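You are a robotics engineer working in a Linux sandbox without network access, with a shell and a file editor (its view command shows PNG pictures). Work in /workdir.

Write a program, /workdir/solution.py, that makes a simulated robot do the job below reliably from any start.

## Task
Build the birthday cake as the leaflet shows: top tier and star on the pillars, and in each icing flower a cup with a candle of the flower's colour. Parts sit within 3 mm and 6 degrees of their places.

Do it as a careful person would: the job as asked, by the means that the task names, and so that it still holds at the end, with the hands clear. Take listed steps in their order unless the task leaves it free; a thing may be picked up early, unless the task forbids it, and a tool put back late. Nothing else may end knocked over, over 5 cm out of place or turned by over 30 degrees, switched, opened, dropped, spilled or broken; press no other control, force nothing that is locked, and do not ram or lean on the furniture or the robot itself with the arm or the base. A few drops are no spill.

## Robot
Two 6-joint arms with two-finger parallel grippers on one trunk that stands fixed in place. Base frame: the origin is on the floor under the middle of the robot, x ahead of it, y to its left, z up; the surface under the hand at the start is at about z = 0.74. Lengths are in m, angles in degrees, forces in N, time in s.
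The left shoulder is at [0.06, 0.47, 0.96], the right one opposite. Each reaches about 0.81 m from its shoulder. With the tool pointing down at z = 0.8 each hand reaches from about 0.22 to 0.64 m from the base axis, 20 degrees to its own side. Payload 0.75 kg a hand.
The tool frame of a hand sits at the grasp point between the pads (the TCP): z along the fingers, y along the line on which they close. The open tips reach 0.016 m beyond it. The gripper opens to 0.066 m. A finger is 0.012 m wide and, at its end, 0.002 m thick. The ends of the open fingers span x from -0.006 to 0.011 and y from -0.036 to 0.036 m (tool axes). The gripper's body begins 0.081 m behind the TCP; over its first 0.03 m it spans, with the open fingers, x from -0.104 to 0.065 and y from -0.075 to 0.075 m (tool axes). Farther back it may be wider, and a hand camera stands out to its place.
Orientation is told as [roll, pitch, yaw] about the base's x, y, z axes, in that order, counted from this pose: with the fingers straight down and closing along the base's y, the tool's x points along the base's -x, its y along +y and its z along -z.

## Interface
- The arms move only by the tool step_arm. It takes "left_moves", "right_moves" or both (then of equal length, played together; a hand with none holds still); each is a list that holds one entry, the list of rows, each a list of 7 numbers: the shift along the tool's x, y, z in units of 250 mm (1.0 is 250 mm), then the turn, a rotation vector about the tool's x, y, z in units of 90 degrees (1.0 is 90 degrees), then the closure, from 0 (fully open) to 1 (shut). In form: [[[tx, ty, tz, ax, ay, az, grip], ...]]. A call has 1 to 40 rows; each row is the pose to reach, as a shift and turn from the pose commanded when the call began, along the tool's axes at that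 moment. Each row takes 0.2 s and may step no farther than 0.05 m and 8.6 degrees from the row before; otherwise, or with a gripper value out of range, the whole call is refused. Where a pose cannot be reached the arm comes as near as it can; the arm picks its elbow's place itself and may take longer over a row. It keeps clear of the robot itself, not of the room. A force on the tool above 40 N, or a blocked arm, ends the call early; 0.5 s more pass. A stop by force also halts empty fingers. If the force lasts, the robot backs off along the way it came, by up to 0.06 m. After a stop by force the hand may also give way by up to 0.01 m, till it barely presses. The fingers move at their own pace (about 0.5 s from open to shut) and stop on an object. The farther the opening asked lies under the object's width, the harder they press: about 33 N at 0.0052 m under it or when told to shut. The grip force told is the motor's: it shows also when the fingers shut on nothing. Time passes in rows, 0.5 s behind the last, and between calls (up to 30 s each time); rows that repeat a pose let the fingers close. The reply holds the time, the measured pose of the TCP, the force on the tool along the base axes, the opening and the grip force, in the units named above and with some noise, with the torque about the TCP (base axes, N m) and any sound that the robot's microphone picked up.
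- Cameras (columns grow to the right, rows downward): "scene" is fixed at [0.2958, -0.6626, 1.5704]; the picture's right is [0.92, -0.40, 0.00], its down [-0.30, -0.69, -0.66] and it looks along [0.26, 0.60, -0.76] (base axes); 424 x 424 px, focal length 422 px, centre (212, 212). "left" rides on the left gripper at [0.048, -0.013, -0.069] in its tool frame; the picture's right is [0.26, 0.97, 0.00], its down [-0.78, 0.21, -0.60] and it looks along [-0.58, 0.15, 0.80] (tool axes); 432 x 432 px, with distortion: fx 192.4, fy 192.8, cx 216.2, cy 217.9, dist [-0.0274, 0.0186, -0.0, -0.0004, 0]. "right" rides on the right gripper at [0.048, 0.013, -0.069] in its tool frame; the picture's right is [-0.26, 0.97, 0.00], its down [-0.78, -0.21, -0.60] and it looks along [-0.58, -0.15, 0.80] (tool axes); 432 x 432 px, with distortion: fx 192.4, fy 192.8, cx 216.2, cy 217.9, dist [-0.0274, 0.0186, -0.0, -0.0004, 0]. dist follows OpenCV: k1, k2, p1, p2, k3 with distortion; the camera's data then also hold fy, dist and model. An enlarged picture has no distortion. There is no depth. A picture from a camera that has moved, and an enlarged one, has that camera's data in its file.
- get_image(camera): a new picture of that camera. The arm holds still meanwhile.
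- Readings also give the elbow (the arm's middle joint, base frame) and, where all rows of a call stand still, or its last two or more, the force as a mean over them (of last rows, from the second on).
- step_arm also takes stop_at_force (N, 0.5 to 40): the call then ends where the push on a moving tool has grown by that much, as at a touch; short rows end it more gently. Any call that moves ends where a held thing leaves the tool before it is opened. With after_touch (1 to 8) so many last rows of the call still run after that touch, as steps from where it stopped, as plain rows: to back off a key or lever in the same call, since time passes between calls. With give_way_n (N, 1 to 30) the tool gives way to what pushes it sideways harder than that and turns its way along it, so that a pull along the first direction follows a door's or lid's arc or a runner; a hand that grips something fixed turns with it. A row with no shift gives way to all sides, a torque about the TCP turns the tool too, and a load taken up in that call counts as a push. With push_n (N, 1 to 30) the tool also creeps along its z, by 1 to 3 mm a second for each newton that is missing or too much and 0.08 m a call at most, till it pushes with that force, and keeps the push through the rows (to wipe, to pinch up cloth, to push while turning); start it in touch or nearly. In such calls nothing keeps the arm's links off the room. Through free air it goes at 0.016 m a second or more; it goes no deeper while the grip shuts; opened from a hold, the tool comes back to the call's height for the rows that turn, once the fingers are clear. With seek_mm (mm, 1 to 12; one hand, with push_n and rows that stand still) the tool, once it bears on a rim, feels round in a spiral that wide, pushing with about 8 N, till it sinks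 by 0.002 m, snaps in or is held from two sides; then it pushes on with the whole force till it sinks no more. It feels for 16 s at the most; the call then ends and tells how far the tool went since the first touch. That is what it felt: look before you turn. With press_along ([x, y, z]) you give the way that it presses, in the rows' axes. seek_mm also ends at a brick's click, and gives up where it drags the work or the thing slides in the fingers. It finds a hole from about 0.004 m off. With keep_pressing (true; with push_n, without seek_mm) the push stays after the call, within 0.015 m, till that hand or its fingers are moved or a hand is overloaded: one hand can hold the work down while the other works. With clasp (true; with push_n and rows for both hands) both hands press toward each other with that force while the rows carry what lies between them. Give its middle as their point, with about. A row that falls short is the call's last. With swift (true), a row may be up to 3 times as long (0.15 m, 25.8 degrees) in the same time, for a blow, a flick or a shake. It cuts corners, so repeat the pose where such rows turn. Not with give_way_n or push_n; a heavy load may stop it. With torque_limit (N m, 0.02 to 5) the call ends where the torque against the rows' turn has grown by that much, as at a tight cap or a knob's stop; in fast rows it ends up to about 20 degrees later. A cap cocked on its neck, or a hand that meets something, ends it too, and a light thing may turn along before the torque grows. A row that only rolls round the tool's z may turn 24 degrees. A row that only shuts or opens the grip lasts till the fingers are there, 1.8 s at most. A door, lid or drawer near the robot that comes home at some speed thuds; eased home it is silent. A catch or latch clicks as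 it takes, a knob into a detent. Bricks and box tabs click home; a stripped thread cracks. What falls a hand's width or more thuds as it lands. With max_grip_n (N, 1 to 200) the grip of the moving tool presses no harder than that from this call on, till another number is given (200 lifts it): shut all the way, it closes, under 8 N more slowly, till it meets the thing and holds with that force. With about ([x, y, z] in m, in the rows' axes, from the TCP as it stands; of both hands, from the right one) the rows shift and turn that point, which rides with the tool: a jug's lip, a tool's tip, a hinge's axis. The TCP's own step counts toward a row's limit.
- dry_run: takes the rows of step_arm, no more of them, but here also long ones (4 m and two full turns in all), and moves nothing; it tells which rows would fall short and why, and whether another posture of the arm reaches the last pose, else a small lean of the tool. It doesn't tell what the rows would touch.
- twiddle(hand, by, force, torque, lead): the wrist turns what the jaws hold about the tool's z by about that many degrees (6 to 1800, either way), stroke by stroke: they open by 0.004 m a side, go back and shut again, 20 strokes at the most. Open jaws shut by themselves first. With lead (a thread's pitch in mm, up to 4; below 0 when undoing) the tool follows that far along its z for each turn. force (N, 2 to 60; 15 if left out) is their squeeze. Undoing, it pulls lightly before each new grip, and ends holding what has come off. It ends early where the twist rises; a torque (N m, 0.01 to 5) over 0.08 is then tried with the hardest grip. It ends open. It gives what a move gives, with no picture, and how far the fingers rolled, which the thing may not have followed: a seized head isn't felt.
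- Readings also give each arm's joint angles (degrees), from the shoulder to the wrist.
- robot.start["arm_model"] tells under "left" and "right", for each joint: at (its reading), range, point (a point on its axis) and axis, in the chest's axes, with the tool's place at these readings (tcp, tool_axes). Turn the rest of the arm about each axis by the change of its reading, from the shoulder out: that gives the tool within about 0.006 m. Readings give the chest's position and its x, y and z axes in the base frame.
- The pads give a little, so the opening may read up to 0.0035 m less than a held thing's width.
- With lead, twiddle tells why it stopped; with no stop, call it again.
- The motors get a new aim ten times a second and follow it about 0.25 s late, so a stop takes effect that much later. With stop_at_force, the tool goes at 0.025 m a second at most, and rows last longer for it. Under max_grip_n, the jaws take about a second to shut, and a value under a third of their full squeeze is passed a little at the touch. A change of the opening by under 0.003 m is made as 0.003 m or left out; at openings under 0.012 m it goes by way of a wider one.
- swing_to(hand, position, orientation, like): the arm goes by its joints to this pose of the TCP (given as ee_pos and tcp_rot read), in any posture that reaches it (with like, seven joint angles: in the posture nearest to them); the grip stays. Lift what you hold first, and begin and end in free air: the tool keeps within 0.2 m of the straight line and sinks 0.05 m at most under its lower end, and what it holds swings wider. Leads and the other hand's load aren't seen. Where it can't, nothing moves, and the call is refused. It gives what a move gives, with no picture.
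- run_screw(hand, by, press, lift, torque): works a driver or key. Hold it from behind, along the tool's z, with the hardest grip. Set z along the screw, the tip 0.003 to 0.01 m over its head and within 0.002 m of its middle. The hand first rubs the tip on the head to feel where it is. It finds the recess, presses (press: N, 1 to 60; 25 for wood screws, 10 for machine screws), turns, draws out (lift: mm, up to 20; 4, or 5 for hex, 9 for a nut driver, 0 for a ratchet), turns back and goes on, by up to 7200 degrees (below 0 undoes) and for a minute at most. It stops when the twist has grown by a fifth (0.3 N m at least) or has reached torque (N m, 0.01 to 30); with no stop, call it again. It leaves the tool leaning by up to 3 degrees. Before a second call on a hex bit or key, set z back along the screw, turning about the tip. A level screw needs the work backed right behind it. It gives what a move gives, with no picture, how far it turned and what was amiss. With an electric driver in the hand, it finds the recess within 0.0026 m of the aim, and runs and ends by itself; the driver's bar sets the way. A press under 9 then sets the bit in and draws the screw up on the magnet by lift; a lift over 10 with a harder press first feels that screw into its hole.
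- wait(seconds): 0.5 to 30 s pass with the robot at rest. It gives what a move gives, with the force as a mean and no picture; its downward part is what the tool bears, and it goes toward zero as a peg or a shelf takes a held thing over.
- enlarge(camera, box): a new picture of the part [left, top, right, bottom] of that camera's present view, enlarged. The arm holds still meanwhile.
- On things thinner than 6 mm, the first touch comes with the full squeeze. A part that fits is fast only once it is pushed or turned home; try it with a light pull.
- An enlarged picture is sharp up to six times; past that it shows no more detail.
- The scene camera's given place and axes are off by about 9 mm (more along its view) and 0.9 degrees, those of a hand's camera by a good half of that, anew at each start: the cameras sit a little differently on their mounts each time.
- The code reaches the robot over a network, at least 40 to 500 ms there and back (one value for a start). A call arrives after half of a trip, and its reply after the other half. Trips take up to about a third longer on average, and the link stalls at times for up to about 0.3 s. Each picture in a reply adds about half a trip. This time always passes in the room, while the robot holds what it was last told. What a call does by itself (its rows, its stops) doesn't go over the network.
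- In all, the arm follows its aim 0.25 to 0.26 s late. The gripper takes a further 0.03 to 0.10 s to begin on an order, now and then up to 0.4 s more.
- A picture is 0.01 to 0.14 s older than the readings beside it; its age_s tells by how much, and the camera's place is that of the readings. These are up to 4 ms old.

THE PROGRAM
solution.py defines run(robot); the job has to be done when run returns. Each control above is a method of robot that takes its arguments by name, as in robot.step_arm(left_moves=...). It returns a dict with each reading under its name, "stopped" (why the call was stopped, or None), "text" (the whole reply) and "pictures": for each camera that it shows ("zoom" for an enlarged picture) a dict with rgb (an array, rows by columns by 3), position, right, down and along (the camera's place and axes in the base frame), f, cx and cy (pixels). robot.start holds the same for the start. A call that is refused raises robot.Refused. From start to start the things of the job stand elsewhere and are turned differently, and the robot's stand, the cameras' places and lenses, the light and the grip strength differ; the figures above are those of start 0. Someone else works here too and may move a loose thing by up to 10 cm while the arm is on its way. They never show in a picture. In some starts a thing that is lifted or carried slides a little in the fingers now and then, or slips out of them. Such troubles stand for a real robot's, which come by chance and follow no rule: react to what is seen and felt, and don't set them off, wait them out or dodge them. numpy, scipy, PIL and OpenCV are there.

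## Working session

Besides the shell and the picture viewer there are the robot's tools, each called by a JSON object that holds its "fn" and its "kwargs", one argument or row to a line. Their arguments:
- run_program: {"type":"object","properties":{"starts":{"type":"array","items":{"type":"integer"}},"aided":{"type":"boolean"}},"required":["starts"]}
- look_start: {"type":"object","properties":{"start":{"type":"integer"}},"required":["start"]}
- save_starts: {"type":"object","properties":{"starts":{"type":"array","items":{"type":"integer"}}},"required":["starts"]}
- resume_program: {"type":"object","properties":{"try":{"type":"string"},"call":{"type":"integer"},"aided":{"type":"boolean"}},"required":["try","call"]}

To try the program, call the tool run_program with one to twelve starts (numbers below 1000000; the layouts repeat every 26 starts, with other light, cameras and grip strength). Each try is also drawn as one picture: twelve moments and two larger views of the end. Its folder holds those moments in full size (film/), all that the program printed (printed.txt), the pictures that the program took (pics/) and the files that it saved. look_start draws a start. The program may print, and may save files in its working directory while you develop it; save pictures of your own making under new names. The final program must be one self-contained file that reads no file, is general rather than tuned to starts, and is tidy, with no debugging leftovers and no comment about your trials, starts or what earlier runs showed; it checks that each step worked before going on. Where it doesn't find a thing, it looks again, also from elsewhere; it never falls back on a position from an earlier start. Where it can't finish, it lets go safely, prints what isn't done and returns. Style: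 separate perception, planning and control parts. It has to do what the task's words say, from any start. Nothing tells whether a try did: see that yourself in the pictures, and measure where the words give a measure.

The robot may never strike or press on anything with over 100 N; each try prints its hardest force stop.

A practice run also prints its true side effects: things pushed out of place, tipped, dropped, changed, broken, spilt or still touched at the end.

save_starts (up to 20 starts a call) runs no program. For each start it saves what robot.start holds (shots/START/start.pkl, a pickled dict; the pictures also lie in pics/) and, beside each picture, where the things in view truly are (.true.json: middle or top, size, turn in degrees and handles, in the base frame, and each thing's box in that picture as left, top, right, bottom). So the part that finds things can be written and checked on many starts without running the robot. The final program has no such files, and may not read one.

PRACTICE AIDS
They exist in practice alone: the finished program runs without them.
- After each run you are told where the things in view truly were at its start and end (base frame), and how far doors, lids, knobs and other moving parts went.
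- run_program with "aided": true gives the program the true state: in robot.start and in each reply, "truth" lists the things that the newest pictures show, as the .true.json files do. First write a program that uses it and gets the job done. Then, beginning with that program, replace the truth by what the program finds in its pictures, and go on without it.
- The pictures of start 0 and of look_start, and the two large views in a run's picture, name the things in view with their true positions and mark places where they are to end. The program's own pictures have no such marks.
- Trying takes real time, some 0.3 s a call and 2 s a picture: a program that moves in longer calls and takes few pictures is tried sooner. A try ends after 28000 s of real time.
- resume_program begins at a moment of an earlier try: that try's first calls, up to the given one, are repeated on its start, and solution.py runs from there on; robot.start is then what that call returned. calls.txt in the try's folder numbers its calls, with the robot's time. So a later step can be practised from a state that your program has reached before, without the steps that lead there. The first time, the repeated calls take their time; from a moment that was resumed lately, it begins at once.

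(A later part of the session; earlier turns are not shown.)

```bash
cd /workdir; cat src/j_handling.py src/k_job.py
```

```text
# ======================================================================================
# The job: handling the parts and the cake
# ======================================================================================

class Handler:
    """Takes the parts, puts them in or lays them down, and pushes the cake."""

    def __init__(self, scout):
        self.scout, self.pilot, self.rig, self.world = scout, scout.pilot, scout.rig, scout.world

    def take(self, transfer):
        """Takes a loose part, and lifts it."""
        rig, arm, part, grip = self.rig, transfer.arm, transfer.part, transfer.grip
        self.pilot.make_way(arm, part.centre)
        self.pilot.open(arm, grip.opening)
        self.pilot.hover(arm, on_its_rest(part) @ transfer.grasp, part.kind.rise)
        change = self.scout.confirm(arm, part)
        if length(change[:3]) > 5 * MM or length(change[3:]) > 6 * DEG:
            raise Trouble(f"a {part.name} has shifted")
        if not self.seize(transfer, part.pose, -Z, 7 * MM):
            self.let_go(arm, grip.opening, part.kind.rise)
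            raise Lost(part, "could not be taken")
        self.world.loose.remove(part)
        if not rig.draw_out(arm, part.kind.rise):
            part.snags += 1
            self.world.loose.append(part)
            self.let_go(arm, grip.opening, part.kind.rise)
            raise Trouble(f"a {part.name} sticks in its hole")

    def seize(self, transfer, pose, ahead, leeway):
        """Brings the open fingers round a part at a pose and shuts them; returns whether they hold it.

        They may be held up short of it by a leeway.
        """
        arm, part, goal = transfer.arm, transfer.part, pose @ transfer.grasp
        left = self.rig.approach(arm, PADS, goal, ahead)
        if left > leeway:
            LOG('blocked', part.name, difference(arm.tool, goal))
            return False
        if left > 2 * MM:
            LOG('eased', float(left / MM))
            self.rig.ease(arm, shift(-(left + 0.5 * MM) * ahead) @ goal)
        self.rig.shut(arm, part.kind.squeeze)
        LOG('gripped', part.name, difference(arm.tool, goal), arm.opening)
        if transfer.grip.is_met_at(arm.opening):
            within_pads = difference(inverse(arm.tool) @ goal, np.eye(4)) * [1, 0, 1, 0, 1, 0]
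            arm.load, arm.grip, arm.hold = part, transfer.grip, twist(within_pads) @ inverse(transfer.grasp)
        return arm.load is part

    def hand_over(self, giving):
        """Passes the held part to the other hand, in the air."""
        rig, giver, part = self.rig, giving.arm, giving.part
        taking, pose = self.meet(giving)
        taker = taking.arm
        rig.open(taker, taking.grip.opening)
        taken = self.seize(taking, pose, (pose @ taking.grasp)[:3, 2], 4 * MM)
        leaving = giver if taken else taker
        rig.open(leaving, (giving if taken else taking).grip.opening)
        rig.line(leaving, leaving.tool @ STAND_OFF)
        self.pilot.go_home(leaving)
        if not taken:
            raise Trouble(f"the {part.name} could not be handed over")

    def meet(self, giving):
        """Brings the empty hand before the part in the other one; returns how and where it is to take it."""
        giver, part, taking, taker = giving.arm, giving.part, giving.sequel, giving.sequel.arm
        self.pilot.go_home(taker)
        self.rig.open(taker, taking.grip.opening)
        self.pilot.hover(giver, giving.goal @ inverse(giver.hold), 0.0)
        for _ in range(3):
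            self.pilot.hover(taker, part.pose @ taking.grasp @ STAND_OFF, 0.0)
            mismatch = self.scout.measure_offered(giver, taker)
            taking = easiest(self.rig.arms, self.world, lambda planner: planner.receiving(giving))
            change = difference(part.pose @ taking.grasp @ STAND_OFF, taker.tool)
            LOG('meet', change, float(taking.cost))
            if length(change[:3]) < 12 * MM and length(change[3:]) < 12 * DEG:
                return taking, shift(mismatch) @ part.pose
        raise Trouble(f"the hands could not be brought together at the {part.name}")

    def let_go(self, arm, opening, rise):
        """Opens the fingers, and draws them up past the part by steps that keep them off it."""
        start = arm.tool
        self.rig.open(arm, opening)
        for share in (0.15, 0.4, 0.7, 1.0):
            self.rig.line(arm, shift(share * rise * Z) @ start)

    def lay(self, transfer):
        """Lays the held part down, and sees where it has come to rest."""
        arm, part = transfer.arm, transfer.part
        tool = shift(1 * MM * Z) @ transfer.goal @ inverse(arm.hold)
        self.pilot.make_way(arm, tool[:3, 3])
        self.pilot.hover(arm, tool, part.kind.rise)
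        self.rig.approach(arm, PADS, tool)
        LOG('laid', difference(arm.tool, tool))
        part.pose = shift((transfer.goal - part.pose)[2, 3] * Z) @ part.pose
        part.was_laid, arm.load = True, None
        self.world.loose.append(part)
        self.let_go(arm, arm.grip.opening, part.kind.rise)
        self.scout.confirm(arm, part)

    def put(self, transfer):
        """Puts the held part in its place, and sees that it sits."""
        arm, part, place = transfer.arm, transfer.part, transfer.place
        turned = self.align(transfer)
        if not self.insert(arm, place, turned):
            self.rig.line(arm, shift(part.kind.rise * Z) @ self.world.seat(place) @ turned @ inverse(arm.hold))
            raise Trouble(f"the {place} did not go in")
        part.pose, place.part = self.world.seat(place) @ turned, part
        self.let_go(arm, arm.grip.opening, part.kind.rise)
        self.scout.check_seat(place)

    def align(self, transfer):
        """Brings the held part over its place, seen by both cameras; returns its turn in the place."""
        arm, part, place, rise = transfer.arm, transfer.part, transfer.place, transfer.part.kind.rise
        watcher, cake = self.rig.other(arm), self.world.cake
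        for _ in range(3):
            turned = turn(Z, yaw_of(transfer.goal) - yaw_of(cake.pose))
            self.pilot.hover(arm, transfer.goal @ inverse(arm.hold), rise)
            self.scout.post_watcher(arm, place)
            self.scout.measure_held(arm, place)
            planned = self.world.seat(place) @ turned
            transfer = easiest(self.rig.arms, self.world, lambda planner: planner.onward(arm, [place], planned))
            change = difference(shift(rise * Z) @ transfer.goal, part.pose)
            clear = room(watcher, watcher.q, letting_go(arm, transfer.goal @ inverse(arm.hold))) > 0
            if clear and length(change[:3]) < 10 * MM and length(change[3:]) < 8 * DEG:
                return turn(Z, yaw_of(transfer.goal) - yaw_of(cake.pose))
        raise Trouble(f"the {part.name} could not be brought over its place")

    def insert(self, arm, place, turned):
        """Feeds the held part down into its place; returns whether it went in."""
        rig, part, depth = self.rig, arm.load, place.kind.depth

        def over_seat(height):
            return shift(height * Z) @ self.world.seat(place) @ turned

        for gap in (0.013, 0.009):
            rig.line(arm, over_seat(depth + gap) @ inverse(arm.hold))
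        self.scout.measure_held(arm, place, thorough=True)
        LOG('aligned', difference(part.pose, over_seat(depth + gap)))
        if lean_of(part.pose) > 4 * DEG:
            return False
        tip, point = part.kind.tip, apply(arm.hold, part.kind.tip)
        if not rig.aim_at(arm, point, apply(over_seat(depth), tip)):
            return False
        left = rig.feed(arm, point, apply(over_seat(-1 * MM), tip), 0.004) - 1 * MM
        LOG('in', left / MM, difference(part.pose, over_seat(0)))
        return left < 0.45 * depth

    def push(self, push):
        """Slides the cake by its foil."""
        rig, arm, ahead, cake = self.rig, push.arm, unit(push.way), self.world.cake
        back, gone = shift(-PUSH_GAP * ahead), 0.0
        self.pilot.go_home(rig.other(arm))
        rig.shut(arm)
        self.pilot.hover(arm, back @ push.tool, PUSH_RISE)
        if rig.approach(arm, FINGERTIP, back @ push.tool) < 3 * MM:
            gone = rig.shove(arm, FINGERTIP, push.tool, push.way)
            self.world.move_cake(shift(ahead * max(0.0, gone - 2 * MM)) @ cake.pose)
            rig.ease(arm, back @ shift(gone * ahead + 2 * MM * Z) @ push.tool)
        rig.lift(arm, PUSH_RISE)
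        if gone < min(0.015, length(push.way) / 2):
            raise Trouble("the cake could not be pushed")


class Job:
    """Builds the cake move by move, and gets over setbacks."""

    STEPS, SETBACKS = 160, 45

    def __init__(self, robot):
        self.rig, self.world = Rig(robot), World()
        self.pilot = Pilot(self.rig, self.world)
        self.scout = Scout(self.pilot)
        self.handler = Handler(self.scout)
        self.setbacks, self.surveys = 0, 0
        self.tries_with_load, self.passes = 0, 0    # since the held part was taken; passes from hand to hand
        self.cake_in_doubt, self.inspected = False, False
        self.pusher = None    # the arm that has pushed the cake since it was last seen

    def build(self):
        for _ in range(self.STEPS):
            self.pilot.site = None
            try:
                if self.setbacks > self.SETBACKS or not self.advance():
                    return
            except (Trouble, np.linalg.LinAlgError) as trouble:
                self.note(trouble)

    def note(self, trouble):
        print(f"Setback: {trouble}.")
        LOG('SETBACK', str(trouble))
        self.setbacks += 1
        self.cake_in_doubt |= isinstance(trouble, CakeMoved)
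        if self.pilot.site is not None:
            self.world.failures.append(self.pilot.site)
        if isinstance(trouble, Lost):
            self.world.loose = [part for part in self.world.loose if part is not trouble.part]
            self.world.lost.append(trouble.part)

    def advance(self):
        """Does the next thing that is due; returns False if there is none."""
        world, places = self.world, self.world.open_places()
        holder = next((arm for arm in self.rig.arms if arm.load), None)
        if world.cake_home is None:
            with self.pilot.keeping_off(LOW_THINGS):
                self.scout.calibrate()
        elif self.pusher:
            if not self.scout.look_for_cake(self.pusher, (0.2, 0.25), 0.03):
                self.scout.locate_cake(self.pusher)
            self.pusher = None
        elif self.cake_in_doubt:
            self.follow_cake(holder)
        elif holder:
            self.carry_out(self.way_on(holder, places))
        elif world.lost:
            with self.pilot.keeping_off(LOW_THINGS):
                self.scout.search(world.lost.pop())
        elif places and not world.parts_for(places[0]):
            self.supply(places[0])
        elif places:
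            self.carry_out(self.plan(lambda planner: planner.next_move(places)))
        elif not self.inspected:
            self.scout.inspect()
            self.inspected = True
        elif not world.cake_is_home():
            self.carry_out(self.plan(lambda planner: planner.push(world.cake_home, 0.09)))
        else:
            return False
        return True

    def supply(self, place):
        """Looks over the table for a part for a place, each time from elsewhere; in the end, gives the place up."""
        if self.surveys == len(SURVEY_DISTANCES) or self.world.missing(place) <= 0:
            return self.world.give_up(place)
        self.surveys += 1
        with self.pilot.keeping_off(LOW_THINGS):
            self.scout.survey(SURVEY_DISTANCES[self.surveys - 1], fallen=self.surveys > 1)
        CHECKPOINT('surveyed')

    def plan(self, question):
        return easiest(self.rig.arms, self.world, question)

    def way_on(self, arm, places):
        """What to do with a part in a hand: put it in, pass it on, fetch the cake nearer, or lay it down."""
        part = arm.load
        places = [place for place in places if place.takes(part)]
        questions = [lambda planner: (planner.onward(arm, places)
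                                      or planner.patience >= self.passes and planner.handover(places, part)),
                     Planner.fetch_cake,
                     lambda planner: part.kind.rolls and planner.handover([], part)]
        self.tries_with_load += 1
        for question in questions if places and self.tries_with_load < (9 if part.kind.rolls else 5) else ():
            with contextlib.suppress(Trouble):
                return self.plan(question)
        return self.plan(lambda planner: planner.setting_down(arm))

    def carry_out(self, move):
        CHECKPOINT('move')
        if isinstance(move, Push):
            LOG('PUSH', move.arm.hand, move.way / MM)
            self.pusher = move.arm
            return self.handler.push(move)
        LOG('TRANSFER', move.arm.hand, move.part.name, move.part.centre / MM, move.place or ('HAND' if move.sequel else 'LAY'), move.goal[:3, 3] / MM, float(move.cost), (move.part.kind.grips + move.part.kind.other_grips).index(move.grip))
        if not move.arm.load:
            self.tries_with_load, self.passes = 0 if move.sequel else 1, 0
            self.handler.take(move)
        if move.place:
            self.handler.put(move)
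        elif move.sequel:
            self.handler.hand_over(move)
            self.passes += 1
        else:
            self.handler.lay(move)

    def follow_cake(self, holder):
        """Finds the cake again; a long way that someone else has moved it is not to be undone."""
        world, before = self.world, self.world.cake.pose[:3, 3].copy()
        self.scout.locate_cake(self.rig.other(holder) if holder else self.pilot.nearest_arm(before))
        self.cake_in_doubt = False
        if length(way := world.cake.pose[:3, 3] - before) > 0.04:
            world.cake_home = world.cake_home + way

    def finish(self):
        """Lays down what is still held, takes the hands clear, and tells what is not done."""
        for arm in self.rig.arms:
            with contextlib.suppress(Trouble):
                if arm.load:
                    self.handler.lay(self.plan(lambda planner: planner.setting_down(arm)))
            with contextlib.suppress(Trouble):
                self.pilot.go_home(arm)
        undone = [str(place) for place in self.world.places if not place.part]
        undone += ["looking the cake over"] * (not self.inspected)
        undone += ["setting the cake back"] * (self.world.cake_home is not None and not self.world.cake_is_home())
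        print(f"Not done: {', '.join(undone)}." if undone else "The cake is built.")


def run(robot):
    job = Job(robot)
    job.build()
    job.finish()
```

```bash
cd /workdir; cat src/i_scout.py
```

```text
# ======================================================================================
# The job: getting about, and looking for things
# ======================================================================================

class CakeMoved(Trouble):
    """The cake is not where it was."""


class Pilot:
    """Leads the arms through the free room."""

    def __init__(self, rig, world):
        self.rig, self.world = rig, world
        self.site = None    # the tool pose of the latest fine work
        self.zones = []     # room that the hands keep out of for the time being

    def obstacles(self, arm):
        return self.world.around() + self.world.backdrop + self.zones + arm_things(self.rig.other(arm))

    def go(self, arm, goal):
        """Goes to a posture; the other arm makes way if it has to, unless it is showing a part."""
        other = self.rig.other(arm)
        if np.abs(goal - arm.q).max() < 1 * DEG:
            return
        if other.load and goal is not arm.home:
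            return self.travel(arm, goal)
        with contextlib.suppress(NoWay):
            if room(arm, goal, arm_things(other)) > 0.01:
                return self.travel(arm, goal)
        self.travel(other, other.home)
        self.travel(arm, goal)

    def travel(self, arm, goal):
        if travel_time(goal, arm.q) > 0.05:
            self.get_clear(arm)
        self.rig.travel(arm, route(arm, goal, self.obstacles(arm)))

    def get_clear(self, arm):
        """Draws a hand slowly out of a tight spot."""
        obstacles = self.obstacles(arm)
        for q in way_out(arm, arm.q, obstacles)[1:] if room(arm, arm.q, obstacles) < 3 * MM else ():
            LOG('   clear', room(arm, arm.q, obstacles) / MM)
            self.rig.travel(arm, [q], 0.012)
            if room(arm, arm.q, obstacles) > 6 * MM:
                break

    def go_home(self, arm):
        self.go(arm, arm.home)

    def has_room_to_open(self, arm, opening):
        return opening < arm.opening + 2 * MM or room(arm, arm.q, self.obstacles(arm), opening) > 4 * MM

    def open(self, arm, opening):
        """Opens an empty hand; at home, if there is no room for that here."""
        if not self.has_room_to_open(arm, opening):
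            self.go_home(arm)
        self.rig.open(arm, opening)

    @contextlib.contextmanager
    def keeping_off(self, shape, pose=np.eye(4)):
        """Keeps the hands out of some room in which there may be things unseen."""
        self.zones.append(Thing("zone", shape, pose))
        try:
            for arm in self.rig.arms:
                if room(arm, arm.q, self.zones) < 0:
                    self.go_home(arm)
            yield
        finally:
            self.zones.pop()

    def hover(self, arm, tool, height):
        """Goes to a height over a tool pose, ready for fine work."""
        self.site = tool
        arm.guess_command()
        self.go(arm, arm.postures(shift(height * Z) @ tool))
        self.rig.resume(arm)

    def go_to_look(self, arm, postures):
        """Goes to one of the first few postures that can be reached."""
        for q in itertools.islice(postures, 0, 16, 4):
            with contextlib.suppress(NoWay):
                self.go(arm, q)
                if arm.closure == 1 and not arm.load and self.has_room_to_open(arm, FULL_OPENING):
                    self.rig.open(arm, FULL_OPENING)
                return
        raise NoWay(f"the {arm.hand} camera cannot be brought to look there")

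    def face(self, arm, target, distances):
        """Brings the camera to look steeply down at a point."""
        q, eyes = viewpoints(arm, target, distances)
        cost = travel_time(q, arm.q) + 2 * np.maximum(0, 0.8 - unit(eyes - target)[:, 2])
        self.go_to_look(arm, (q[index] for index in first_with_room(arm, q, cost, self.obstacles(arm))))

    def watch(self, arm, points, steepness, other_eyes=(), distances=(0.15, 0.19, 0.24), reserved=()):
        """Brings the camera to where points show well, and not as they do from other eyes.

        The arm stays out of the reserved room, which is given as things.
        """
        obstacles = [*self.obstacles(arm), *reserved]
        scenery = self.world.things() + arm_things(self.rig.other(arm))[:3]
        self.go_to_look(arm, good_viewpoints(arm, points, distances, steepness, obstacles, scenery, other_eyes))

    def nearest_arm(self, point):
        """The arm on the side of a point; the other one is sent out of its way."""
        arm = min(self.rig.arms, key=lambda arm: length(arm.kinematics.shoulder - point))
        self.make_way(arm, point)
        return arm

    def make_way(self, arm, point):
        if length(self.rig.other(arm).tool[:3, 3] - point) < 0.35:
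            self.go_home(self.rig.other(arm))


SURVEY_DISTANCES = [(0.26, 0.33), (0.21, 0.26), (0.3, 0.38), (0.18, 0.22), (0.24, 0.3), (0.2, 0.34)]


class Scout:
    """Finds the things on the table, and finds them again."""

    def __init__(self, pilot):
        self.pilot, self.rig, self.world = pilot, pilot.rig, pilot.world

    def calibrate(self):
        """Finds the cake, and learns the errors of both arms by looking at it from all sides."""
        pilot, cake, (left, right) = self.pilot, self.world.cake, self.rig.arms
        calibration = Calibration(self.rig.arms)
        for arm in self.rig.arms:
            self.rig.open(arm, FULL_OPENING)
            pilot.go_home(arm)
        for arm, wanted in ((right, 9), (left, 9), (right, 1)):
            got = 0
            for _ in range(3):
                self.search_cake(arm, calibration)
                for q in varied_viewpoints(arm, cake.pose[:3, 3], pilot.obstacles(arm), wanted - got):
                    pilot.go(arm, q)
                    view = self.rig.picture(arm, cake.pose[:3, 3], 0.11)
                    got += self.take_sighting(arm, calibration, view, cake.pose[:3, 3], 0.06)
                if got >= 0.8 * wanted:
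                    break
            else:
                raise Trouble(f"the {arm.hand} arm could not be calibrated")
            LOG('calibrated', arm.hand, got, len(calibration.cakes), np.log(arm.balance) * 100)
            pilot.go_home(arm)
        self.world.cake_home = cake.pose[:3, 3].copy()

    def search_cake(self, arm, calibration):
        world = self.world
        spots = [] if world.cake.pose is None else [world.cake.pose[:2, 3]]
        for x, y in spots + [(0.42, -0.1), (0.54, -0.08), (0.45, 0.08), (0.45, -0.28), (0.32, 0.0), (0.62, 0.1)]:
            target = np.array([x, y, CAKE_TOP])
            self.pilot.face(arm, target, (0.3, 0.36))
            if self.take_sighting(arm, calibration, self.rig.picture(arm), target, 0.25):
                world.backdrop = [Thing("backdrop", BACKDROP, shift(X * world.cake.pose[0, 3]))]
                return
        raise Trouble("the cake was not found")

    def take_sighting(self, arm, calibration, view, around, spread):
        cake = self.world.cake
        match, rough = cake_by_colour([view], around, spread)
        guess = sight_cake(view, facing_like(rough, cake.pose)) if match > 0.35 else None
        if guess:
            earlier = sum(sighting[0] is arm for sighting in calibration.sightings)
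            allowed = max(0.012, 0.05 - 0.01 * earlier)
            moved = cake.pose is None or length(guess.thing.pose[:3, 3] - cake.pose[:3, 3]) > allowed
            calibration.add(arm, view, guess, moved)
            cake.pose = calibration.solve()
        return guess is not None

    def overview(self, middle, spread, distances, count):
        """Views from above of a square of the table."""
        middle, views = np.r_[middle[:2], BOARD_TOP], []
        arm = self.pilot.nearest_arm(middle)
        for q in covering_viewpoints(arm, middle, spread, distances, self.pilot.obstacles(arm), count):
            self.pilot.go(arm, q)
            views.append(self.rig.picture(arm))
        LOG('overview', *views)
        return views

    def survey(self, distances, fallen):
        """Looks over the table on both sides of the cake, and examines what may be a missing part."""
        world, views = self.world, []
        for side in (1, -1):
            views += self.overview(world.cake.pose[:3, 3] + 0.32 * side * Y, 0.24, distances, 5)
        world.fixtures = max([ROBOT_BODY] + find_fixtures(views, world.cake), world.fixtures, key=len)
        world.table_edge = world.table_edge or find_table_edge(views, world.named("board", "cake"))
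        LOG('fixtures', *[f.name for f in world.fixtures[1:]], world.table_edge)
        if world.named("leaflet"):
            world.backdrop = []
        for step in sorted(world.steps, key=lambda step: -step[0].kind.shape.radius):
            if world.missing(step[0]) > 0:
                self.gather(step[0], views, (world.table_edge - 0.02, -0.75), (0.9, 0.75), fallen)

    def gather(self, place, views, low, high, fallen=False):
        """Examines what looks like a missing part for a place, till none is missing."""
        misses = 0
        for vote, point in candidates(views, self.world, place.name, place.colour, low, high, fallen):
            if self.world.missing(place) <= 0 or misses == 4:
                break
            if clearance(self.world.loose, point) > 2 * MM:
                part = self.examine(place.name, point)
                LOG('examined', place, float(vote), point / MM, part and part.colour, part is not None)
                if part:
                    self.world.loose.append(part)
                misses += part is None

    def examine(self, name, point, spread=0.012):
        """The part that close views from several sides show at a point, or None."""
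        kind, world, views = KINDS[name], self.world, []
        arm = self.pilot.nearest_arm(point)
        for steepness in (0.8, 0.7, 0.55, 0.7):
            try:
                self.pilot.watch(arm, point[None] + 5 * MM * Z, steepness, [view.eye for view in views[-2:]])
            except NoWay:
                return None
            views.append(self.rig.picture(arm, point, kind.shape.radius + spread))
            if len(views) > 1:
                guess = fit_part(name, resting_poses(world, kind, point), views[-3:], world.things(), spread)
                part, middle = guess.thing, apply(guess.thing.pose, kind.middle)
                LOG('  fit', guess)
                if guess.score > 0.68 and guess.seen > 70 and length((middle - point)[:2]) < 1.5 * spread:
                    LOG('examine', *views, extra=[part])
                    part.colour = colour_of(part, views) if name == "candle" else None
                    return part if clearance(world.loose, part.centre) > 2 * MM else None
                if guess.score < 0.4 and guess.seen > 70:
                    break
                point = middle
        LOG('examine', *views, extra=[part])
        return None

    def locate_cake(self, arm):
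        """Finds the cake after it has been moved by an unknown way: from well above it, then from near."""
        with self.pilot.keeping_off(NEAR_CAKE, self.world.cake.pose):
            if not any(self.look_for_cake(arm, (0.3, 0.36), spread) for spread in (0.06, 0.14, 0.2, 0.1)):
                raise Trouble("the cake was not found")
        self.look_for_cake(arm, (0.2, 0.25), 0.01)

    def look_for_cake(self, arm, distances, spread):
        """Looks from a new side at where the cake should be, and sets its pose; returns whether it showed."""
        expected = self.world.cake.pose
        self.pilot.watch(arm, apply(expected, FLOWERS), 0.85, [arm.eye] * (spread > 0.06), distances)
        view = self.rig.picture(arm, expected[:3, 3], 0.09 + spread)
        guess = fit_cake(self.world, view, spread)
        LOG('cake', guess, difference(guess.thing.pose, expected), view)
        if found := guess.score > 0.68 and guess.seen > 60:
            self.world.move_cake(guess.thing.pose)
        return found

    def confirm(self, arm, part):
        """Checks that a loose part is still about where it was seen; corrects its pose, and returns the change."""
        view = self.rig.picture(arm, part.centre, part.shape.radius + 8 * MM)
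        guess = fit_again(part, [view], self.world.around([part]))
        LOG('confirm', guess, difference(guess.thing.pose, part.pose), view)
        if guess.seen > 20 and guess.score < 0.55:
            raise Lost(part, "is no longer where it was")
        before, part.pose = part.pose, guess.thing.pose
        if not part.kind.symmetry:
            part.pose = part.pose @ turn(Z, -yaw_of(inverse(before) @ part.pose))
        return difference(part.pose @ shift(part.kind.middle), before @ shift(part.kind.middle))

    def both_views(self, part, place):
        """What the two cameras show of a part and the place for it."""
        middle = (part.centre + self.world.seat(place)[:3, 3]) / 2
        return [self.rig.picture(arm, middle, max(0.055, part.shape.radius + 0.015)) for arm in self.rig.arms]

    def measure(self, guess, place, views):
        """Refines a guess of a part together with what bears it in its place."""
        cake = self.world.cake
        bases = [Guess(cake, (1, 1, 0.3), (0.05, 0.05, 0.5), pivot=cake.pose[:3, 3])]
        if place.support:
            bases.append(Guess(place.support.part, (1, 1, 0.5), 0.5))
        before, fitted = cake.pose, {each.thing for each in [guess] + bases}
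        refine([guess] + bases, views, self.world.things() + [arm.load for arm in self.rig.arms if arm.load])
        for part in set(self.world.seated()) - fitted:
            part.pose = cake.pose @ inverse(before) @ part.pose
        LOG('measure', *[x for g in [guess] + bases for x in (g, g.departure())], *views[-2:])
        if sum(base.seen for base in bases) > 40 and all(base.score < 0.35 for base in bases):
            raise CakeMoved("the cake is no longer where it was")

    def post_watcher(self, arm, place, other_eyes=()):
        """Brings the other camera to see a held part over its place, across the plane in which it can swing."""
        part, seat = arm.load, self.world.seat(place)
        shown = apply(seat, part.kind.watched)
        in_plane = shown.mean(0) + np.cross(arm.tool[:3, 1], Z)
        lowered = letting_go(arm, shift((seat - part.pose)[2, 3] * Z) @ arm.tool)
        self.pilot.watch(self.rig.other(arm), shown, 0.5, [arm.eye, in_plane, *other_eyes],
                         (0.17, 0.21, 0.26, 0.32), lowered)

    def measure_held(self, arm, place, thorough=False):
        """Measures a held part and its place; if thorough, from a further side where two views leave doubt."""
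        part, views = arm.load, []
        for _ in range(1 + thorough):
            if views:
                self.post_watcher(arm, place, [self.rig.other(arm).eye])
            views += self.both_views(part, place)
            part.pose = fit_held(part, arm.tool, views, self.world.things()).thing.pose
            guess = Guess(part, (2, 0.7, 2), (1.5, 4, 1.5), arm.tool[:3, :3], apply(arm.tool, PADS))
            self.measure(guess, place, views)
            LOG('slid', difference(part.pose, arm.tool @ arm.hold), 'doubt', float(guess.doubt(part.kind.tip) / MM))
            if guess.score > 0.5 and guess.doubt(part.kind.tip) < 0.33 * MM:
                break
        if guess.score < 0.4:
            raise Trouble(f"the {part.name} does not show well in the fingers")
        arm.hold = inverse(arm.tool) @ part.pose

    def measure_offered(self, giver, taker):
        """Measures a part in one hand; returns the shift to where the other arm has it."""
        part = giver.load
        views = [self.rig.picture(arm, part.centre, part.shape.radius + 0.015) for arm in (giver, taker)]
        guess, mismatch = fit_offered(part, giver.tool, *views)
        LOG('offered', guess, difference(guess.thing.pose, part.pose), mismatch / MM, *views, extra=[guess.thing])
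        if guess.score < 0.6:
            raise Trouble(f"the {part.name} does not show well in the fingers")
        part.pose, giver.hold = guess.thing.pose, inverse(giver.tool) @ guess.thing.pose
        return mismatch

    def check_seat(self, place):
        """Sees that a place's part sits as it should; if not, it counts as loose or lost."""
        part, expected = place.part, place.part.pose
        for look in range(3):
            part.pose = expected
            if look:
                self.surround(apply(expected, part.kind.middle))
            guess = Guess(part, 2, 3)
            self.measure(guess, place, self.both_views(part, place))
            if guess.score > 0.45 and self.world.is_seat(place, part.pose):
                return
        self.reject(place, guess)

    def reject(self, place, guess):
        """Counts a place's part as loose, or as lost if the last fit does not show it."""
        part = place.part
        self.world.vacate(place)
        if guess.score < 0.6:
            raise Lost(part, "is not seen in its place")
        part.pose = guess.thing.pose
        self.world.loose.append(part)
        raise Trouble(f"the {place} does not sit right")

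    def surround(self, point):
        """Brings both cameras to look at a point from new sides."""
        eyes = [arm.eye for arm in self.rig.arms]
        for arm in self.rig.arms:
            with contextlib.suppress(NoWay):
                self.pilot.watch(arm, point[None], 0.6, eyes[-2:])
            eyes.append(arm.eye)

    def look_over(self, places, middle, radius):
        """Views places from four sides; returns those whose parts seem amiss, each with its fit."""
        views = []
        for _ in range(2):
            self.surround(middle)
            views += [self.rig.picture(arm, middle, radius) for arm in self.rig.arms]
        fits = zip(places, fit_seated(self.world, places, views))
        LOG('inspected', *views)
        return [(place, fit) for place, fit in fits if LOG('fit', place, fit) or fit.seen > 40
                and (fit.score < 0.6 or not self.world.is_seat(place, fit.thing.pose, 4 * MM))]

    def inspect(self):
        """Looks over the upper parts of the finished cake, and more closely at those that seem amiss."""
        upper = [place for place in self.world.places if place.part and place.name not in ("pillar", "cup")]
        for suspect, _ in self.look_over(upper, self.world.cake.pose[:3, 3] + 0.05 * Z, 0.1):
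            for place, fit in self.look_over([suspect], apply(suspect.part.pose, suspect.kind.middle), 0.06):
                if fit.score > 0.7:
                    self.reject(place, fit)
                self.check_seat(place)

    def search(self, part):
        """Looks for a part that was lost: where it was last, round about, and all over the table."""
        world, point = self.world, apply(part.pose, part.kind.middle)
        place = next(place for place in world.places if place.takes(part))
        if point[2] < BOARD_TOP + 0.04 and (found := self.examine(part.name, point)):
            world.loose.append(found)
        for spread, distances in ((0.13, (0.18, 0.22)), (0.25, (0.24, 0.3))):
            if world.missing(place) > 0:
                views = self.overview(point, spread, distances, 4)
                self.gather(place, views, point[:2] - 1.3 * spread, point[:2] + 1.3 * spread, True)
```

```bash
cd /workdir; cat src/g_moves.py
```

```text
# ======================================================================================
# Planning: how a part is taken and put, and how the cake is brought within reach
# ======================================================================================

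def awkwardness(q):
    """A cost for postures in which the arm is hard to control."""
    return (np.maximum(0, 50 - q[..., 2] / DEG) ** 2 / 400 + np.maximum(0, 35 - q[..., 4] / DEG) ** 2 / 300
            + np.maximum(0, np.abs(q[..., 3]) / DEG - 80) / 60
            + np.maximum(0, np.abs(q[..., 5]) / DEG - 155) / 20)


class Stations:
    """Short paths of tool poses along which an arm might work, with their costs.

    Each pose of a path has its own obstacles. A cost is a lower bound until the room along
    its path is checked; slack is taken off the safety margins.
    """

    def __init__(self, arm, paths, scenes, opening, slack=0.0):
        self.arm, self.paths, self.scenes, self.opening, self.slack = arm, paths, scenes, opening, slack
        self.q = np.full(paths.shape[:-2] + (6,), np.nan)
        downward = paths[..., 0, 2, 2] < 0.1
        self.q[downward] = arm.kinematics.joints(paths[downward])
        cost = awkwardness(self.q).mean(-1) + length(np.diff(self.q, axis=-2)).sum(-1)
        self.cost, self.checked = np.where(np.isnan(cost), np.inf, cost), np.zeros(cost.shape, bool)

    @classmethod
    def from_above(cls, arm, tools, obstacles, opening, rise, slack=0.0):
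        paths = shift(np.outer([0, rise / 2, rise], Z)) @ tools[..., None, :, :]
        return cls(arm, paths, [obstacles] * 3, opening, slack)

    @classmethod
    def from_behind(cls, arm, tools, obstacles, opening, slack=0.0):
        return cls(arm, tools[..., None, :, :] @ np.array([np.eye(4), STAND_OFF]), [obstacles] * 2, opening, slack)

    def check(self, merit, count=40):
        """Checks the room at the unchecked stations of least finite merit."""
        merit = np.where(self.checked, np.inf, merit).ravel()
        which = np.argsort(merit)[:min(count, np.isfinite(merit).sum())]
        self.checked.flat[which] = True
        q, least = self.q.reshape(self.cost.size, -1, 6)[which], np.full(len(which), 5 * MM)
        for level, stride in [(0, 11), (0, 1)] + [(level, 3) for level in range(1, q.shape[1])]:
            left = least >= -self.slack
            if left.any():
                spare = room(self.arm, q[left, level], self.scenes[level], self.opening, 5 * MM, stride)
                least[left] = np.minimum(least[left], spare)
        self.cost.flat[which] += np.where(least < -self.slack, np.inf, (1 - least / (5 * MM)) ** 2)

    def best(self, limit=np.inf, extra=0.0):
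        """Index of the cheapest station with room, or None if it costs more than a limit."""
        while (merit := self.cost + extra).min() < limit:
            index = np.unravel_index(merit.argmin(), merit.shape)
            if self.checked[index]:
                return index
            self.check(np.where(merit < limit, merit, np.inf))
        return None

    def assortment(self, limit):
        """The indices of the cheapest station with room in every third row, as far as it is under a limit."""
        rows = np.arange(0, len(self.cost), 3)
        wanted = np.isin(np.arange(len(self.cost)), rows)[:, None] & (self.cost < limit)
        self.check(np.where(wanted, self.cost, np.inf), wanted.sum())
        return [(row, self.cost[row].argmin()) for row in rows if self.cost[row].min() < limit]


def cheapest(first, second, limit, symmetry=0):
    """The pair of stations in one row that costs least, under a limit: its cost and indices, or None.

    With a symmetry, only columns that lie an equal part of a whole turn apart go together.
    """
    def mates(costs):
        if not symmetry:
            return costs.min(1, keepdims=True)
        return np.tile(costs.reshape(len(costs), symmetry, -1).min(1), symmetry)

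    while (total := first.cost + mates(second.cost)).min() < limit:
        one = np.unravel_index(total.argmin(), total.shape)
        alone = np.full(total.shape, np.inf)
        alone[one] = 0
        other = np.unravel_index((second.cost + mates(alone)).argmin(), second.cost.shape)
        if first.checked[one] and second.checked[other]:
            return total[one], one, other
        for own, partner in ((first, second), (second, first)):
            merit = own.cost + mates(partner.cost)
            if not own.checked.flat[merit.argmin()]:
                own.check(np.where(merit < limit, merit, np.inf))
    return None


class Transfer:
    """How an arm takes a part (a grip, and the tool in the part's frame) and where it goes.

    It goes to a place on the cake, or is passed on at the goal by a sequel of the other arm,
    which may have places to put it in. With neither, it is laid at the goal to be taken anew.
    """

    def __init__(self, arm, part, grip, grasp, goal=None, place=None, cost=0.0):
        self.arm, self.part, self.grip, self.grasp = arm, part, grip, grasp
        self.goal, self.place, self.cost = goal, place, cost
        self.sequel, self.places_ahead = None, []


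class Push:
    """One straight push on the cake's foil with shut fingers: the tool at the touch, and the way."""

    def __init__(self, arm, tool, way):
        self.arm, self.tool, self.way = arm, tool, way


def steepest(poses, grasps):
    """For each row of grasps and each pose of a part, the tool pose that is most upright."""
    columns = np.einsum("pi,rsi->rps", poses[:, 2, :3], grasps[..., :3, 2]).argmin(-1)
    return poses @ np.take_along_axis(grasps, columns[..., None, None], 1)


def on_its_rest(part):
    """A part's pose, lifted onto the surface under it where it was measured a little too low."""
    sunk = np.array([TABLE_Z, BOARD_TOP, CAKE_TOP]) - apply(part.pose, part.shape.corners)[:, 2].min()
    return shift(Z * sunk[sunk < 3 * MM].max(initial=0.0)) @ part.pose


def laying_poses(world, part):
    """Poses in which a part may be laid on a free spot of a board, or of the table between the arms."""
    kind = part.kind
    x, y = combinations([-0.05, 0.0, 0.05], [-0.09, -0.045, 0.0, 0.045, 0.09])
    spots = [apply(board.pose, np.c_[x, y, 0 * x]) for board in world.named("board")]
    nearest = max(0.26, world.table_edge + 0.03 + kind.shape.radius)
    x, y = combinations(nearest + np.arange(5) * 0.04, np.arange(-0.12, 0.13, 0.04))
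    on_table = np.c_[x, y, 0 * x + TABLE_Z]
    spots.append(on_table[clearance(world.named("board", "cake", "leaflet"), on_table, 0.1) > kind.shape.radius + 0.015])
    spots, others = np.vstack(spots), [thing for thing in world.loose if thing is not part]
    spots = spots[clearance(others, spots + 0.01 * Z, 0.1) > kind.shape.radius + 0.015]
    lying = shift(-apply(kind.stances[0], kind.shape.centre) * [1, 1, 0]) @ kind.stances[0]
    yaws = [-15, 0, 15, 165, 180, 195] if kind.rolls else range(0, 360, 20)    # not towards the table's edge
    return (shift(spots)[:, None] @ turn(Z, np.radians(yaws)) @ lying).reshape(-1, 4, 4)


GRAZE = shift(2 * MM * Z)                 # the fingertips may graze the surface that a part rests on
STAND_OFF = shift(-0.035 * Z)             # in a hand-over, a hand comes and goes along its fingers
FINGERTIP = np.array([PAD_X, 0, 16 * MM])
PUSH_GAP, PUSH_RISE = 0.01, 0.03          # the fingers come down and go up this far from the foil
PATIENCES = [(2.2, 0.0, 0.0), (3.5, 1.5 * MM, 0.0), (7.0, 3.5 * MM, 0.0), (11.0, 3.5 * MM, 3 * MM)]


class Planner:
    """Chooses the next move for the world as it stands.

    Its patience sets a limit of cost, a slack that is taken off the safety margins, and a
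    leeway that is taken off them too to reach a cornered part.
    """

    def __init__(self, arms, world, patience):
        self.arms, self.world, self.patience = arms, world, patience
        self.limit, self.slack, self.leeway = PATIENCES[patience]
        self.nearest = world.table_edge + 0.09                            # to the robot that the cake may come
        self.within_reach = np.array([max(0.41, self.nearest), -0.02])    # where it is easiest for both arms
        self.taking, self.putting = functools.cache(self.taking), functools.cache(self.putting)

    def next_move(self, places):
        """A transfer or a push that helps to fill one of the places, or None."""
        parts = sorted(self.world.parts_for(places[0]), key=lambda part: -self.nearness(part))
        return (self.direct(places, parts) or first_answer(self.handover(places, part) for part in parts)
                or self.roundabout(places, parts) or self.fetch_cake() or self.clear_cake())

    def wary(self, stations):
        """The stations, made dearer where they are like poses at which something has failed."""
        for failed in self.world.failures:
            near = length(stations.paths[..., :3, 3] - failed[:3, 3]) < 12 * MM
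            near[near] = (stations.paths[near][:, :3, :3] * failed[:3, :3]).sum((1, 2)) > 1 + 2 * np.cos(20 * DEG)
            stations.cost += 0.6 * near.any(-1)
        return stations

    # ---- Transfers

    def taking(self, arm, part, grip):
        stations = Stations.from_above(arm, GRAZE @ on_its_rest(part) @ grip.grasps, self.world.around([part]),
                                       grip.opening, part.kind.rise, self.slack + self.leeway)
        stations.cost += grip.cost
        return self.wary(stations)

    def putting(self, arm, place, grip):
        return Stations.from_above(arm, self.world.cake.pose @ place.local @ grip.grasps, self.world.around(),
                                   grip.opening, place.kind.rise, self.slack - 1.5 * MM)

    def nearness(self, part):
        """A bonus for a part that lies in the way of the cake."""
        here = self.world.cake.pose[:2, 3]
        return 0.8 * (length(part.centre[:2] - np.linspace(here, self.within_reach, 5)).min() < FOIL_RADIUS + 0.06)

    @staticmethod
    def remoteness(arm, goal, place):
        """A bonus for the far pillars, to which the near ones would bar the way."""
        return 25 * (place.name == "pillar") * length(goal[:3, 3] - arm.kinematics.shoulder)

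    def direct(self, places, parts):
        """The best transfer of one of the parts to one of the places, or None."""
        best, bound = None, np.inf
        for arm, part, place in itertools.product(self.arms, parts, places):
            goal = self.world.cake.pose @ place.local
            bias = -self.nearness(part) - self.remoteness(arm, goal, place)
            for grip in part.kind.grips:
                taking = self.taking(arm, part, grip)
                limit = min(self.limit, bound - bias)
                found = taking.cost.min() < limit and cheapest(
                    taking, self.putting(arm, place, grip), limit, part.kind.symmetry)
                if found:
                    cost, one, other = found
                    turned = goal @ turn(Z, grip.sides[other[1]] - grip.sides[one[1]])
                    best, bound = Transfer(arm, part, grip, grip.grasps[one], turned, place, cost), cost + bias
        return best

    def holds(self, arm, part):
        """The ways in which an arm holds a part, or can take it just to pass it on."""
        if arm.load is part:
            yield Transfer(arm, part, arm.grip, inverse(arm.hold))
        for grip in part.kind.other_grips if part in self.world.loose else ():
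            taking = self.taking(arm, part, grip)
            for index in taking.assortment(self.limit):
                yield Transfer(arm, part, grip, grip.grasps[index], cost=taking.cost[index])

    def receptions(self, arm, kind, places):
        """For each grip, rows of its grasps by which an arm could put a part in, if any, and their costs."""
        for grip in kind.grips:
            costs = np.where(np.arange(len(grip.grasps)) % 3 | len(places), np.inf, grip.cost)
            for putting in (self.putting(arm, place, grip) for place in places):
                for index in putting.assortment(self.limit):
                    costs[index[0]] = min(costs[index[0]], putting.cost[index] + grip.cost)
            if np.isfinite(costs).any():
                yield grip, grip.grasps[np.isfinite(costs)], costs[np.isfinite(costs), None]

    def handover(self, places, part):
        """A good way to pass a part through the air to an arm that can put it in one of the places, or None.

        Without places, any grasp of the other arm will do.
        """
        offers = []
        for giver, taker in itertools.permutations(self.arms):
            for grip, grasps, costs in self.receptions(taker, part.kind, places):
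                for offer in self.holds(giver, part):
                    fingers = hand_things(offer.grasp, offer.grip.opening)
                    spare = hand_room(grasps[:, ::3], fingers, grip.opening, 6 * MM, 3)
                    total = costs + np.where(spare > 2 * MM, (1 - spare / (6 * MM)) ** 2, np.inf)
                    best = np.unravel_index(total.argmin(), total.shape)
                    offer.cost += total[best]
                    offer.sequel, offer.places_ahead = Transfer(taker, part, grip, grasps[:, ::3][best]), places
                    offers.append(offer)
        offers = sorted((offer for offer in offers if offer.cost < self.limit), key=lambda offer: offer.cost)
        return first_answer(self.meeting(offer) for offer in offers[:12])

    def meeting(self, giving):
        """The transfer with a goal in the air at which both arms are at ease and have room, or None."""
        taking, obstacles = giving.sequel, self.world.around([giving.part])
        x, y, z, heading, tilt, spin = combinations(
            (0.34, 0.42, 0.5), (-0.06, 0.0, 0.06), (0.96, 1.03), np.arange(-150, 151, 25) * DEG,
            np.arange(25, 86, 15) * DEG, np.arange(0, 360, 20) * DEG)
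        poses = shift(np.c_[x, y, z]) @ tool_attitude(heading, tilt, spin) @ inverse(giving.grasp)
        poses = poses[clearance(obstacles, np.c_[x, y, z], 0.08) > 0.07]
        give, take = (Stations.from_behind(own.arm, poses[:, None] @ own.grasp, obstacles, own.grip.opening, -4 * MM)
                      for own in (giving, taking))
        for stations in (give, take):
            self.wary(stations).cost += (1 + stations.paths[..., 0, 2, 2]) ** 2 / 2
        for _ in range(8):
            if not (found := cheapest(give, take, self.limit)):
                return None
            index = found[1]
            giver = arm_things(giving.arm, give.q[index][0], giving.grip.width)
            if room(taking.arm, take.q[index], giver, taking.grip.opening).min() > 1.5 * MM:
                giving.goal = poses[index[0]]
                return giving
            give.cost[index] = np.inf
        return None

    def receiving(self, giving):
        """The best way for an arm to take a part from the other hand, with little turning, or None."""
        giver, taker, part, offers = giving.arm, giving.sequel.arm, giving.part, []
        obstacles = (self.world.around() + arm_things(giver, giver.q, giver.opening)
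                     + hand_things(giver.tool, giver.grip.opening))
        for grip, grasps, costs in self.receptions(taker, part.kind, giving.places_ahead):
            stations = Stations.from_behind(taker, part.pose @ grasps, obstacles, grip.opening, self.slack)
            stations.cost += costs + 5 * np.nan_to_num(travel_time(stations.q[..., -1, :], taker.q))
            if index := stations.best(self.limit + 1):
                offers.append(Transfer(taker, part, grip, grasps[index], cost=stations.cost[index]))
        return min(offers, key=lambda offer: offer.cost, default=None)

    def roundabout(self, places, parts):
        """A way to lay one of the parts where an arm can take it and put it in, or None."""
        arms = sorted(self.arms, key=lambda arm: length(arm.kinematics.shoulder - parts[0].centre))
        return first_answer(self.relay(part, arm, grip, row) for arm in arms if not parts[0].kind.rolls
                            for grip, row in self.wishes(arm, places) for part in parts)

    def wishes(self, arm, places):
        """Grips, each with a row of its grasps, by which an arm could put in a part that it finds laid down."""
        kind = places[0].kind
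        for place, grip in itertools.product(places, kind.grips[::-1]):
            lean = lean_of(TOOL_DOWN @ steepest(kind.stances[0][None], grip.grasps))
            extra = np.where(lean < 47 * DEG, 0.5 * lean, np.inf)
            if index := self.putting(arm, place, grip).best(self.limit / 2, extra):
                yield grip, index[0]

    def relay(self, part, taker=None, wanted=None, row=None):
        """The best way to lay a part elsewhere: for an arm to take it by a wanted grip, if one is given."""
        kind, obstacles, best, limit = part.kind, self.world.around([part]), None, self.limit + 1.5
        grips = [(arm, grip) for arm in self.arms for grip in kind.grips + kind.other_grips
                 if self.taking(arm, part, grip).best(self.limit)]
        if not grips:
            return None
        poses = laying_poses(self.world, part)
        if taker:
            tools = steepest(poses, wanted.grasps[[row]])[0]
            afterwards = Stations.from_above(taker, GRAZE @ tools, obstacles, wanted.opening, kind.rise, self.slack)
            givers = np.min([length(poses[:, :3, 3] - arm.kinematics.shoulder) for arm, _ in grips], axis=0)
            afterwards.check(afterwards.cost + np.maximum(0, givers - 0.6) * 10, 200)
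            costs = np.where(afterwards.checked, afterwards.cost, np.inf)
        else:
            costs = np.where(poses[:, 2, 3] > BOARD_TOP - 2 * MM, 0.0, np.inf)
        poses, costs = poses[costs < self.limit / 2], costs[costs < self.limit / 2]
        for arm, grip in grips if len(poses) else ():
            tools = steepest(poses, grip.grasps)
            laying = Stations.from_above(arm, GRAZE @ GRAZE @ tools, obstacles, grip.opening, kind.rise)
            laying.cost += costs
            if found := cheapest(self.taking(arm, part, grip), laying, limit):
                limit, one, other = found
                goal = tools[other] @ inverse(grip.grasps[one])
                best = Transfer(arm, part, grip, grip.grasps[one], goal, None, limit)
        return best

    def onward(self, arm, places, planned=None):
        """The best way on for a held part: to one of the places, with little turning of the hand."""
        part, offers = arm.load, []
        for place in places:
            seat, symmetry = self.world.seat(place), part.kind.symmetry
            turns = np.linspace(0, 2 * np.pi, symmetry or 108, endpoint=False)
            first = 0 if symmetry else yaw_of(part.pose if planned is None else planned) - yaw_of(seat)
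            goals = seat @ turn(Z, first + turns)
            stations = Stations.from_above(arm, goals @ inverse(arm.hold), self.world.around(),
                                           arm.grip.opening, part.kind.rise, self.slack)
            away = np.nan_to_num(travel_time(stations.q[:, -1], arm.q))
            if index := self.wary(stations).best(self.limit, 4 * np.minimum(away, 0.1) + 0.3 * away):
                offers.append(Transfer(arm, part, arm.grip, None, goals[index], place, stations.cost[index]))
        return min(offers, key=lambda offer: offer.cost - self.remoteness(arm, offer.goal, offer.place), default=None)

    def setting_down(self, arm):
        """The best way to lay a held part down anywhere: as it rests, or else with the hand upright."""
        part, poses = arm.load, laying_poses(self.world, arm.load)
        grasps = turn(Z, SIDES[::18] if part.name == "star" else SIDES) @ inverse(arm.hold)
        upright = shift(poses[:, :3, 3]) @ tool_attitude(yaw_of(poses), 0.0)
        fingers = apply(np.array(finger_poses(np.eye(4), arm.grip.opening)), FINGER.corners)
        carried = np.vstack([apply(arm.hold, part.shape.corners), *fingers])
        surfaces = apply(poses, part.shape.corners)[..., 2].min(1)
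        for tools in (steepest(poses, grasps[None])[0], upright):
            tools = shift(np.outer(surfaces - apply(tools, carried)[..., 2].min(1), Z)) @ tools
            stations = Stations.from_above(arm, GRAZE @ tools, self.world.around(),
                                           arm.grip.opening, part.kind.rise, self.slack)
            if index := self.wary(stations).best(self.limit):
                return Transfer(arm, part, arm.grip, None, tools[index] @ arm.hold, None, stations.cost[index])
        return None

    def clear_cake(self):
        """A transfer that takes a part out of the cake's way, or None."""
        return first_answer(self.relay(part) for part in self.world.loose
                     if self.nearness(part) and part.centre[2] < BOARD_TOP and not part.was_laid)

    # ---- Pushes

    def fetch_cake(self):
        return self.push(self.within_reach, 0.06)

    def push(self, target, longest):
        """The push that brings the cake nearest to a point, or None."""
        here, others = self.world.cake.pose[:3, 3] * [1, 1, 0], self.world.fixtures + self.world.loose
        distances = np.arange(0, longest + MM, 0.01)
        ways = apply(turn(Z, np.arange(0, 360, 10) * DEG), np.outer(distances, X))
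        rims = (here + ways)[:, :, None] + circle(FOIL_RADIUS, (TABLE_Z + 6 * MM) * Z)
        spare = clearance(others, rims).min(2)
        if not self.slack:    # leave room for the fingers to push it away from a board again
            spare = np.minimum(spare, clearance(self.world.named("board"), rims, 0.06).min(2) - 0.03)
        free = np.minimum.accumulate(spare >= np.minimum(spare[:, :1] - 0.5 * MM, 4 * MM + 0.1 * distances), 1)
        free &= (here + ways)[..., 0] > min(here[0], self.nearest) - 5 * MM
        gains = free * (length(target[:2] - here[:2]) - length(target[:2] - (here + ways)[..., :2]))
        for heading in np.argsort(-gains.max(1))[:(gains.max(1) > 4 * MM).sum()]:
            way = ways[heading, gains[heading].argmax()]
            offers = [(stations.cost[index], Push(stations.arm, stations.paths[index][0], way))
                      for stations in (self.pushing(arm, way) for arm in self.arms if not arm.load)
                      if (index := stations.best(self.limit))]
            if offers:
                return min(offers, key=lambda offer: offer[0])[1]
        return None

    def pushing(self, arm, way):
        """Stations at which the shut fingertips push the cake's foil along a way."""
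        cake, ahead = self.world.cake.pose, unit(way)
        veer, tilt, spin = combinations(
            np.arange(-75, 76, 15) * DEG, np.arange(25, 61, 5) * DEG, np.arange(4) * 90 * DEG)
        touch = cake[:3, 3] * [1, 1, 0] - ahead * (FOIL_RADIUS + 2 * MM) + (TABLE_Z + 6 * MM) * Z
        tools = shift(touch) @ tool_attitude(bearing(way) + veer, tilt, spin) @ shift(-FINGERTIP)
        back, up, none = -PUSH_GAP * ahead, PUSH_RISE * Z, np.zeros(3)
        offsets, scenes = [], []
        for moved, aside in ((none, none), (way / 2, none), (way, none), (none, back), (none, back + up), (way, back + up)):
            offsets.append(moved + aside)
            scenes.append([Thing("icing", ICING, thing.pose) if thing.name == "cake" and not aside.any() else thing
                           for thing in self.world.around(cake=shift(moved) @ cake)])
        stations = Stations(arm, shift(np.array(offsets)) @ tools[:, None], scenes, 1 * MM)
        stations.cost = np.nan_to_num(awkwardness(stations.q).max(-1), nan=np.inf, posinf=np.inf) + 0.2 * veer ** 2
        return self.wary(stations)


def easiest(arms, world, question):
    """The first answer to a question from planners that put up with more and more."""
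    for patience in range(len(PATIENCES)):
        if answer := question(Planner(arms, world, patience)):
            return answer
    raise Trouble("no move was found that has room")
```

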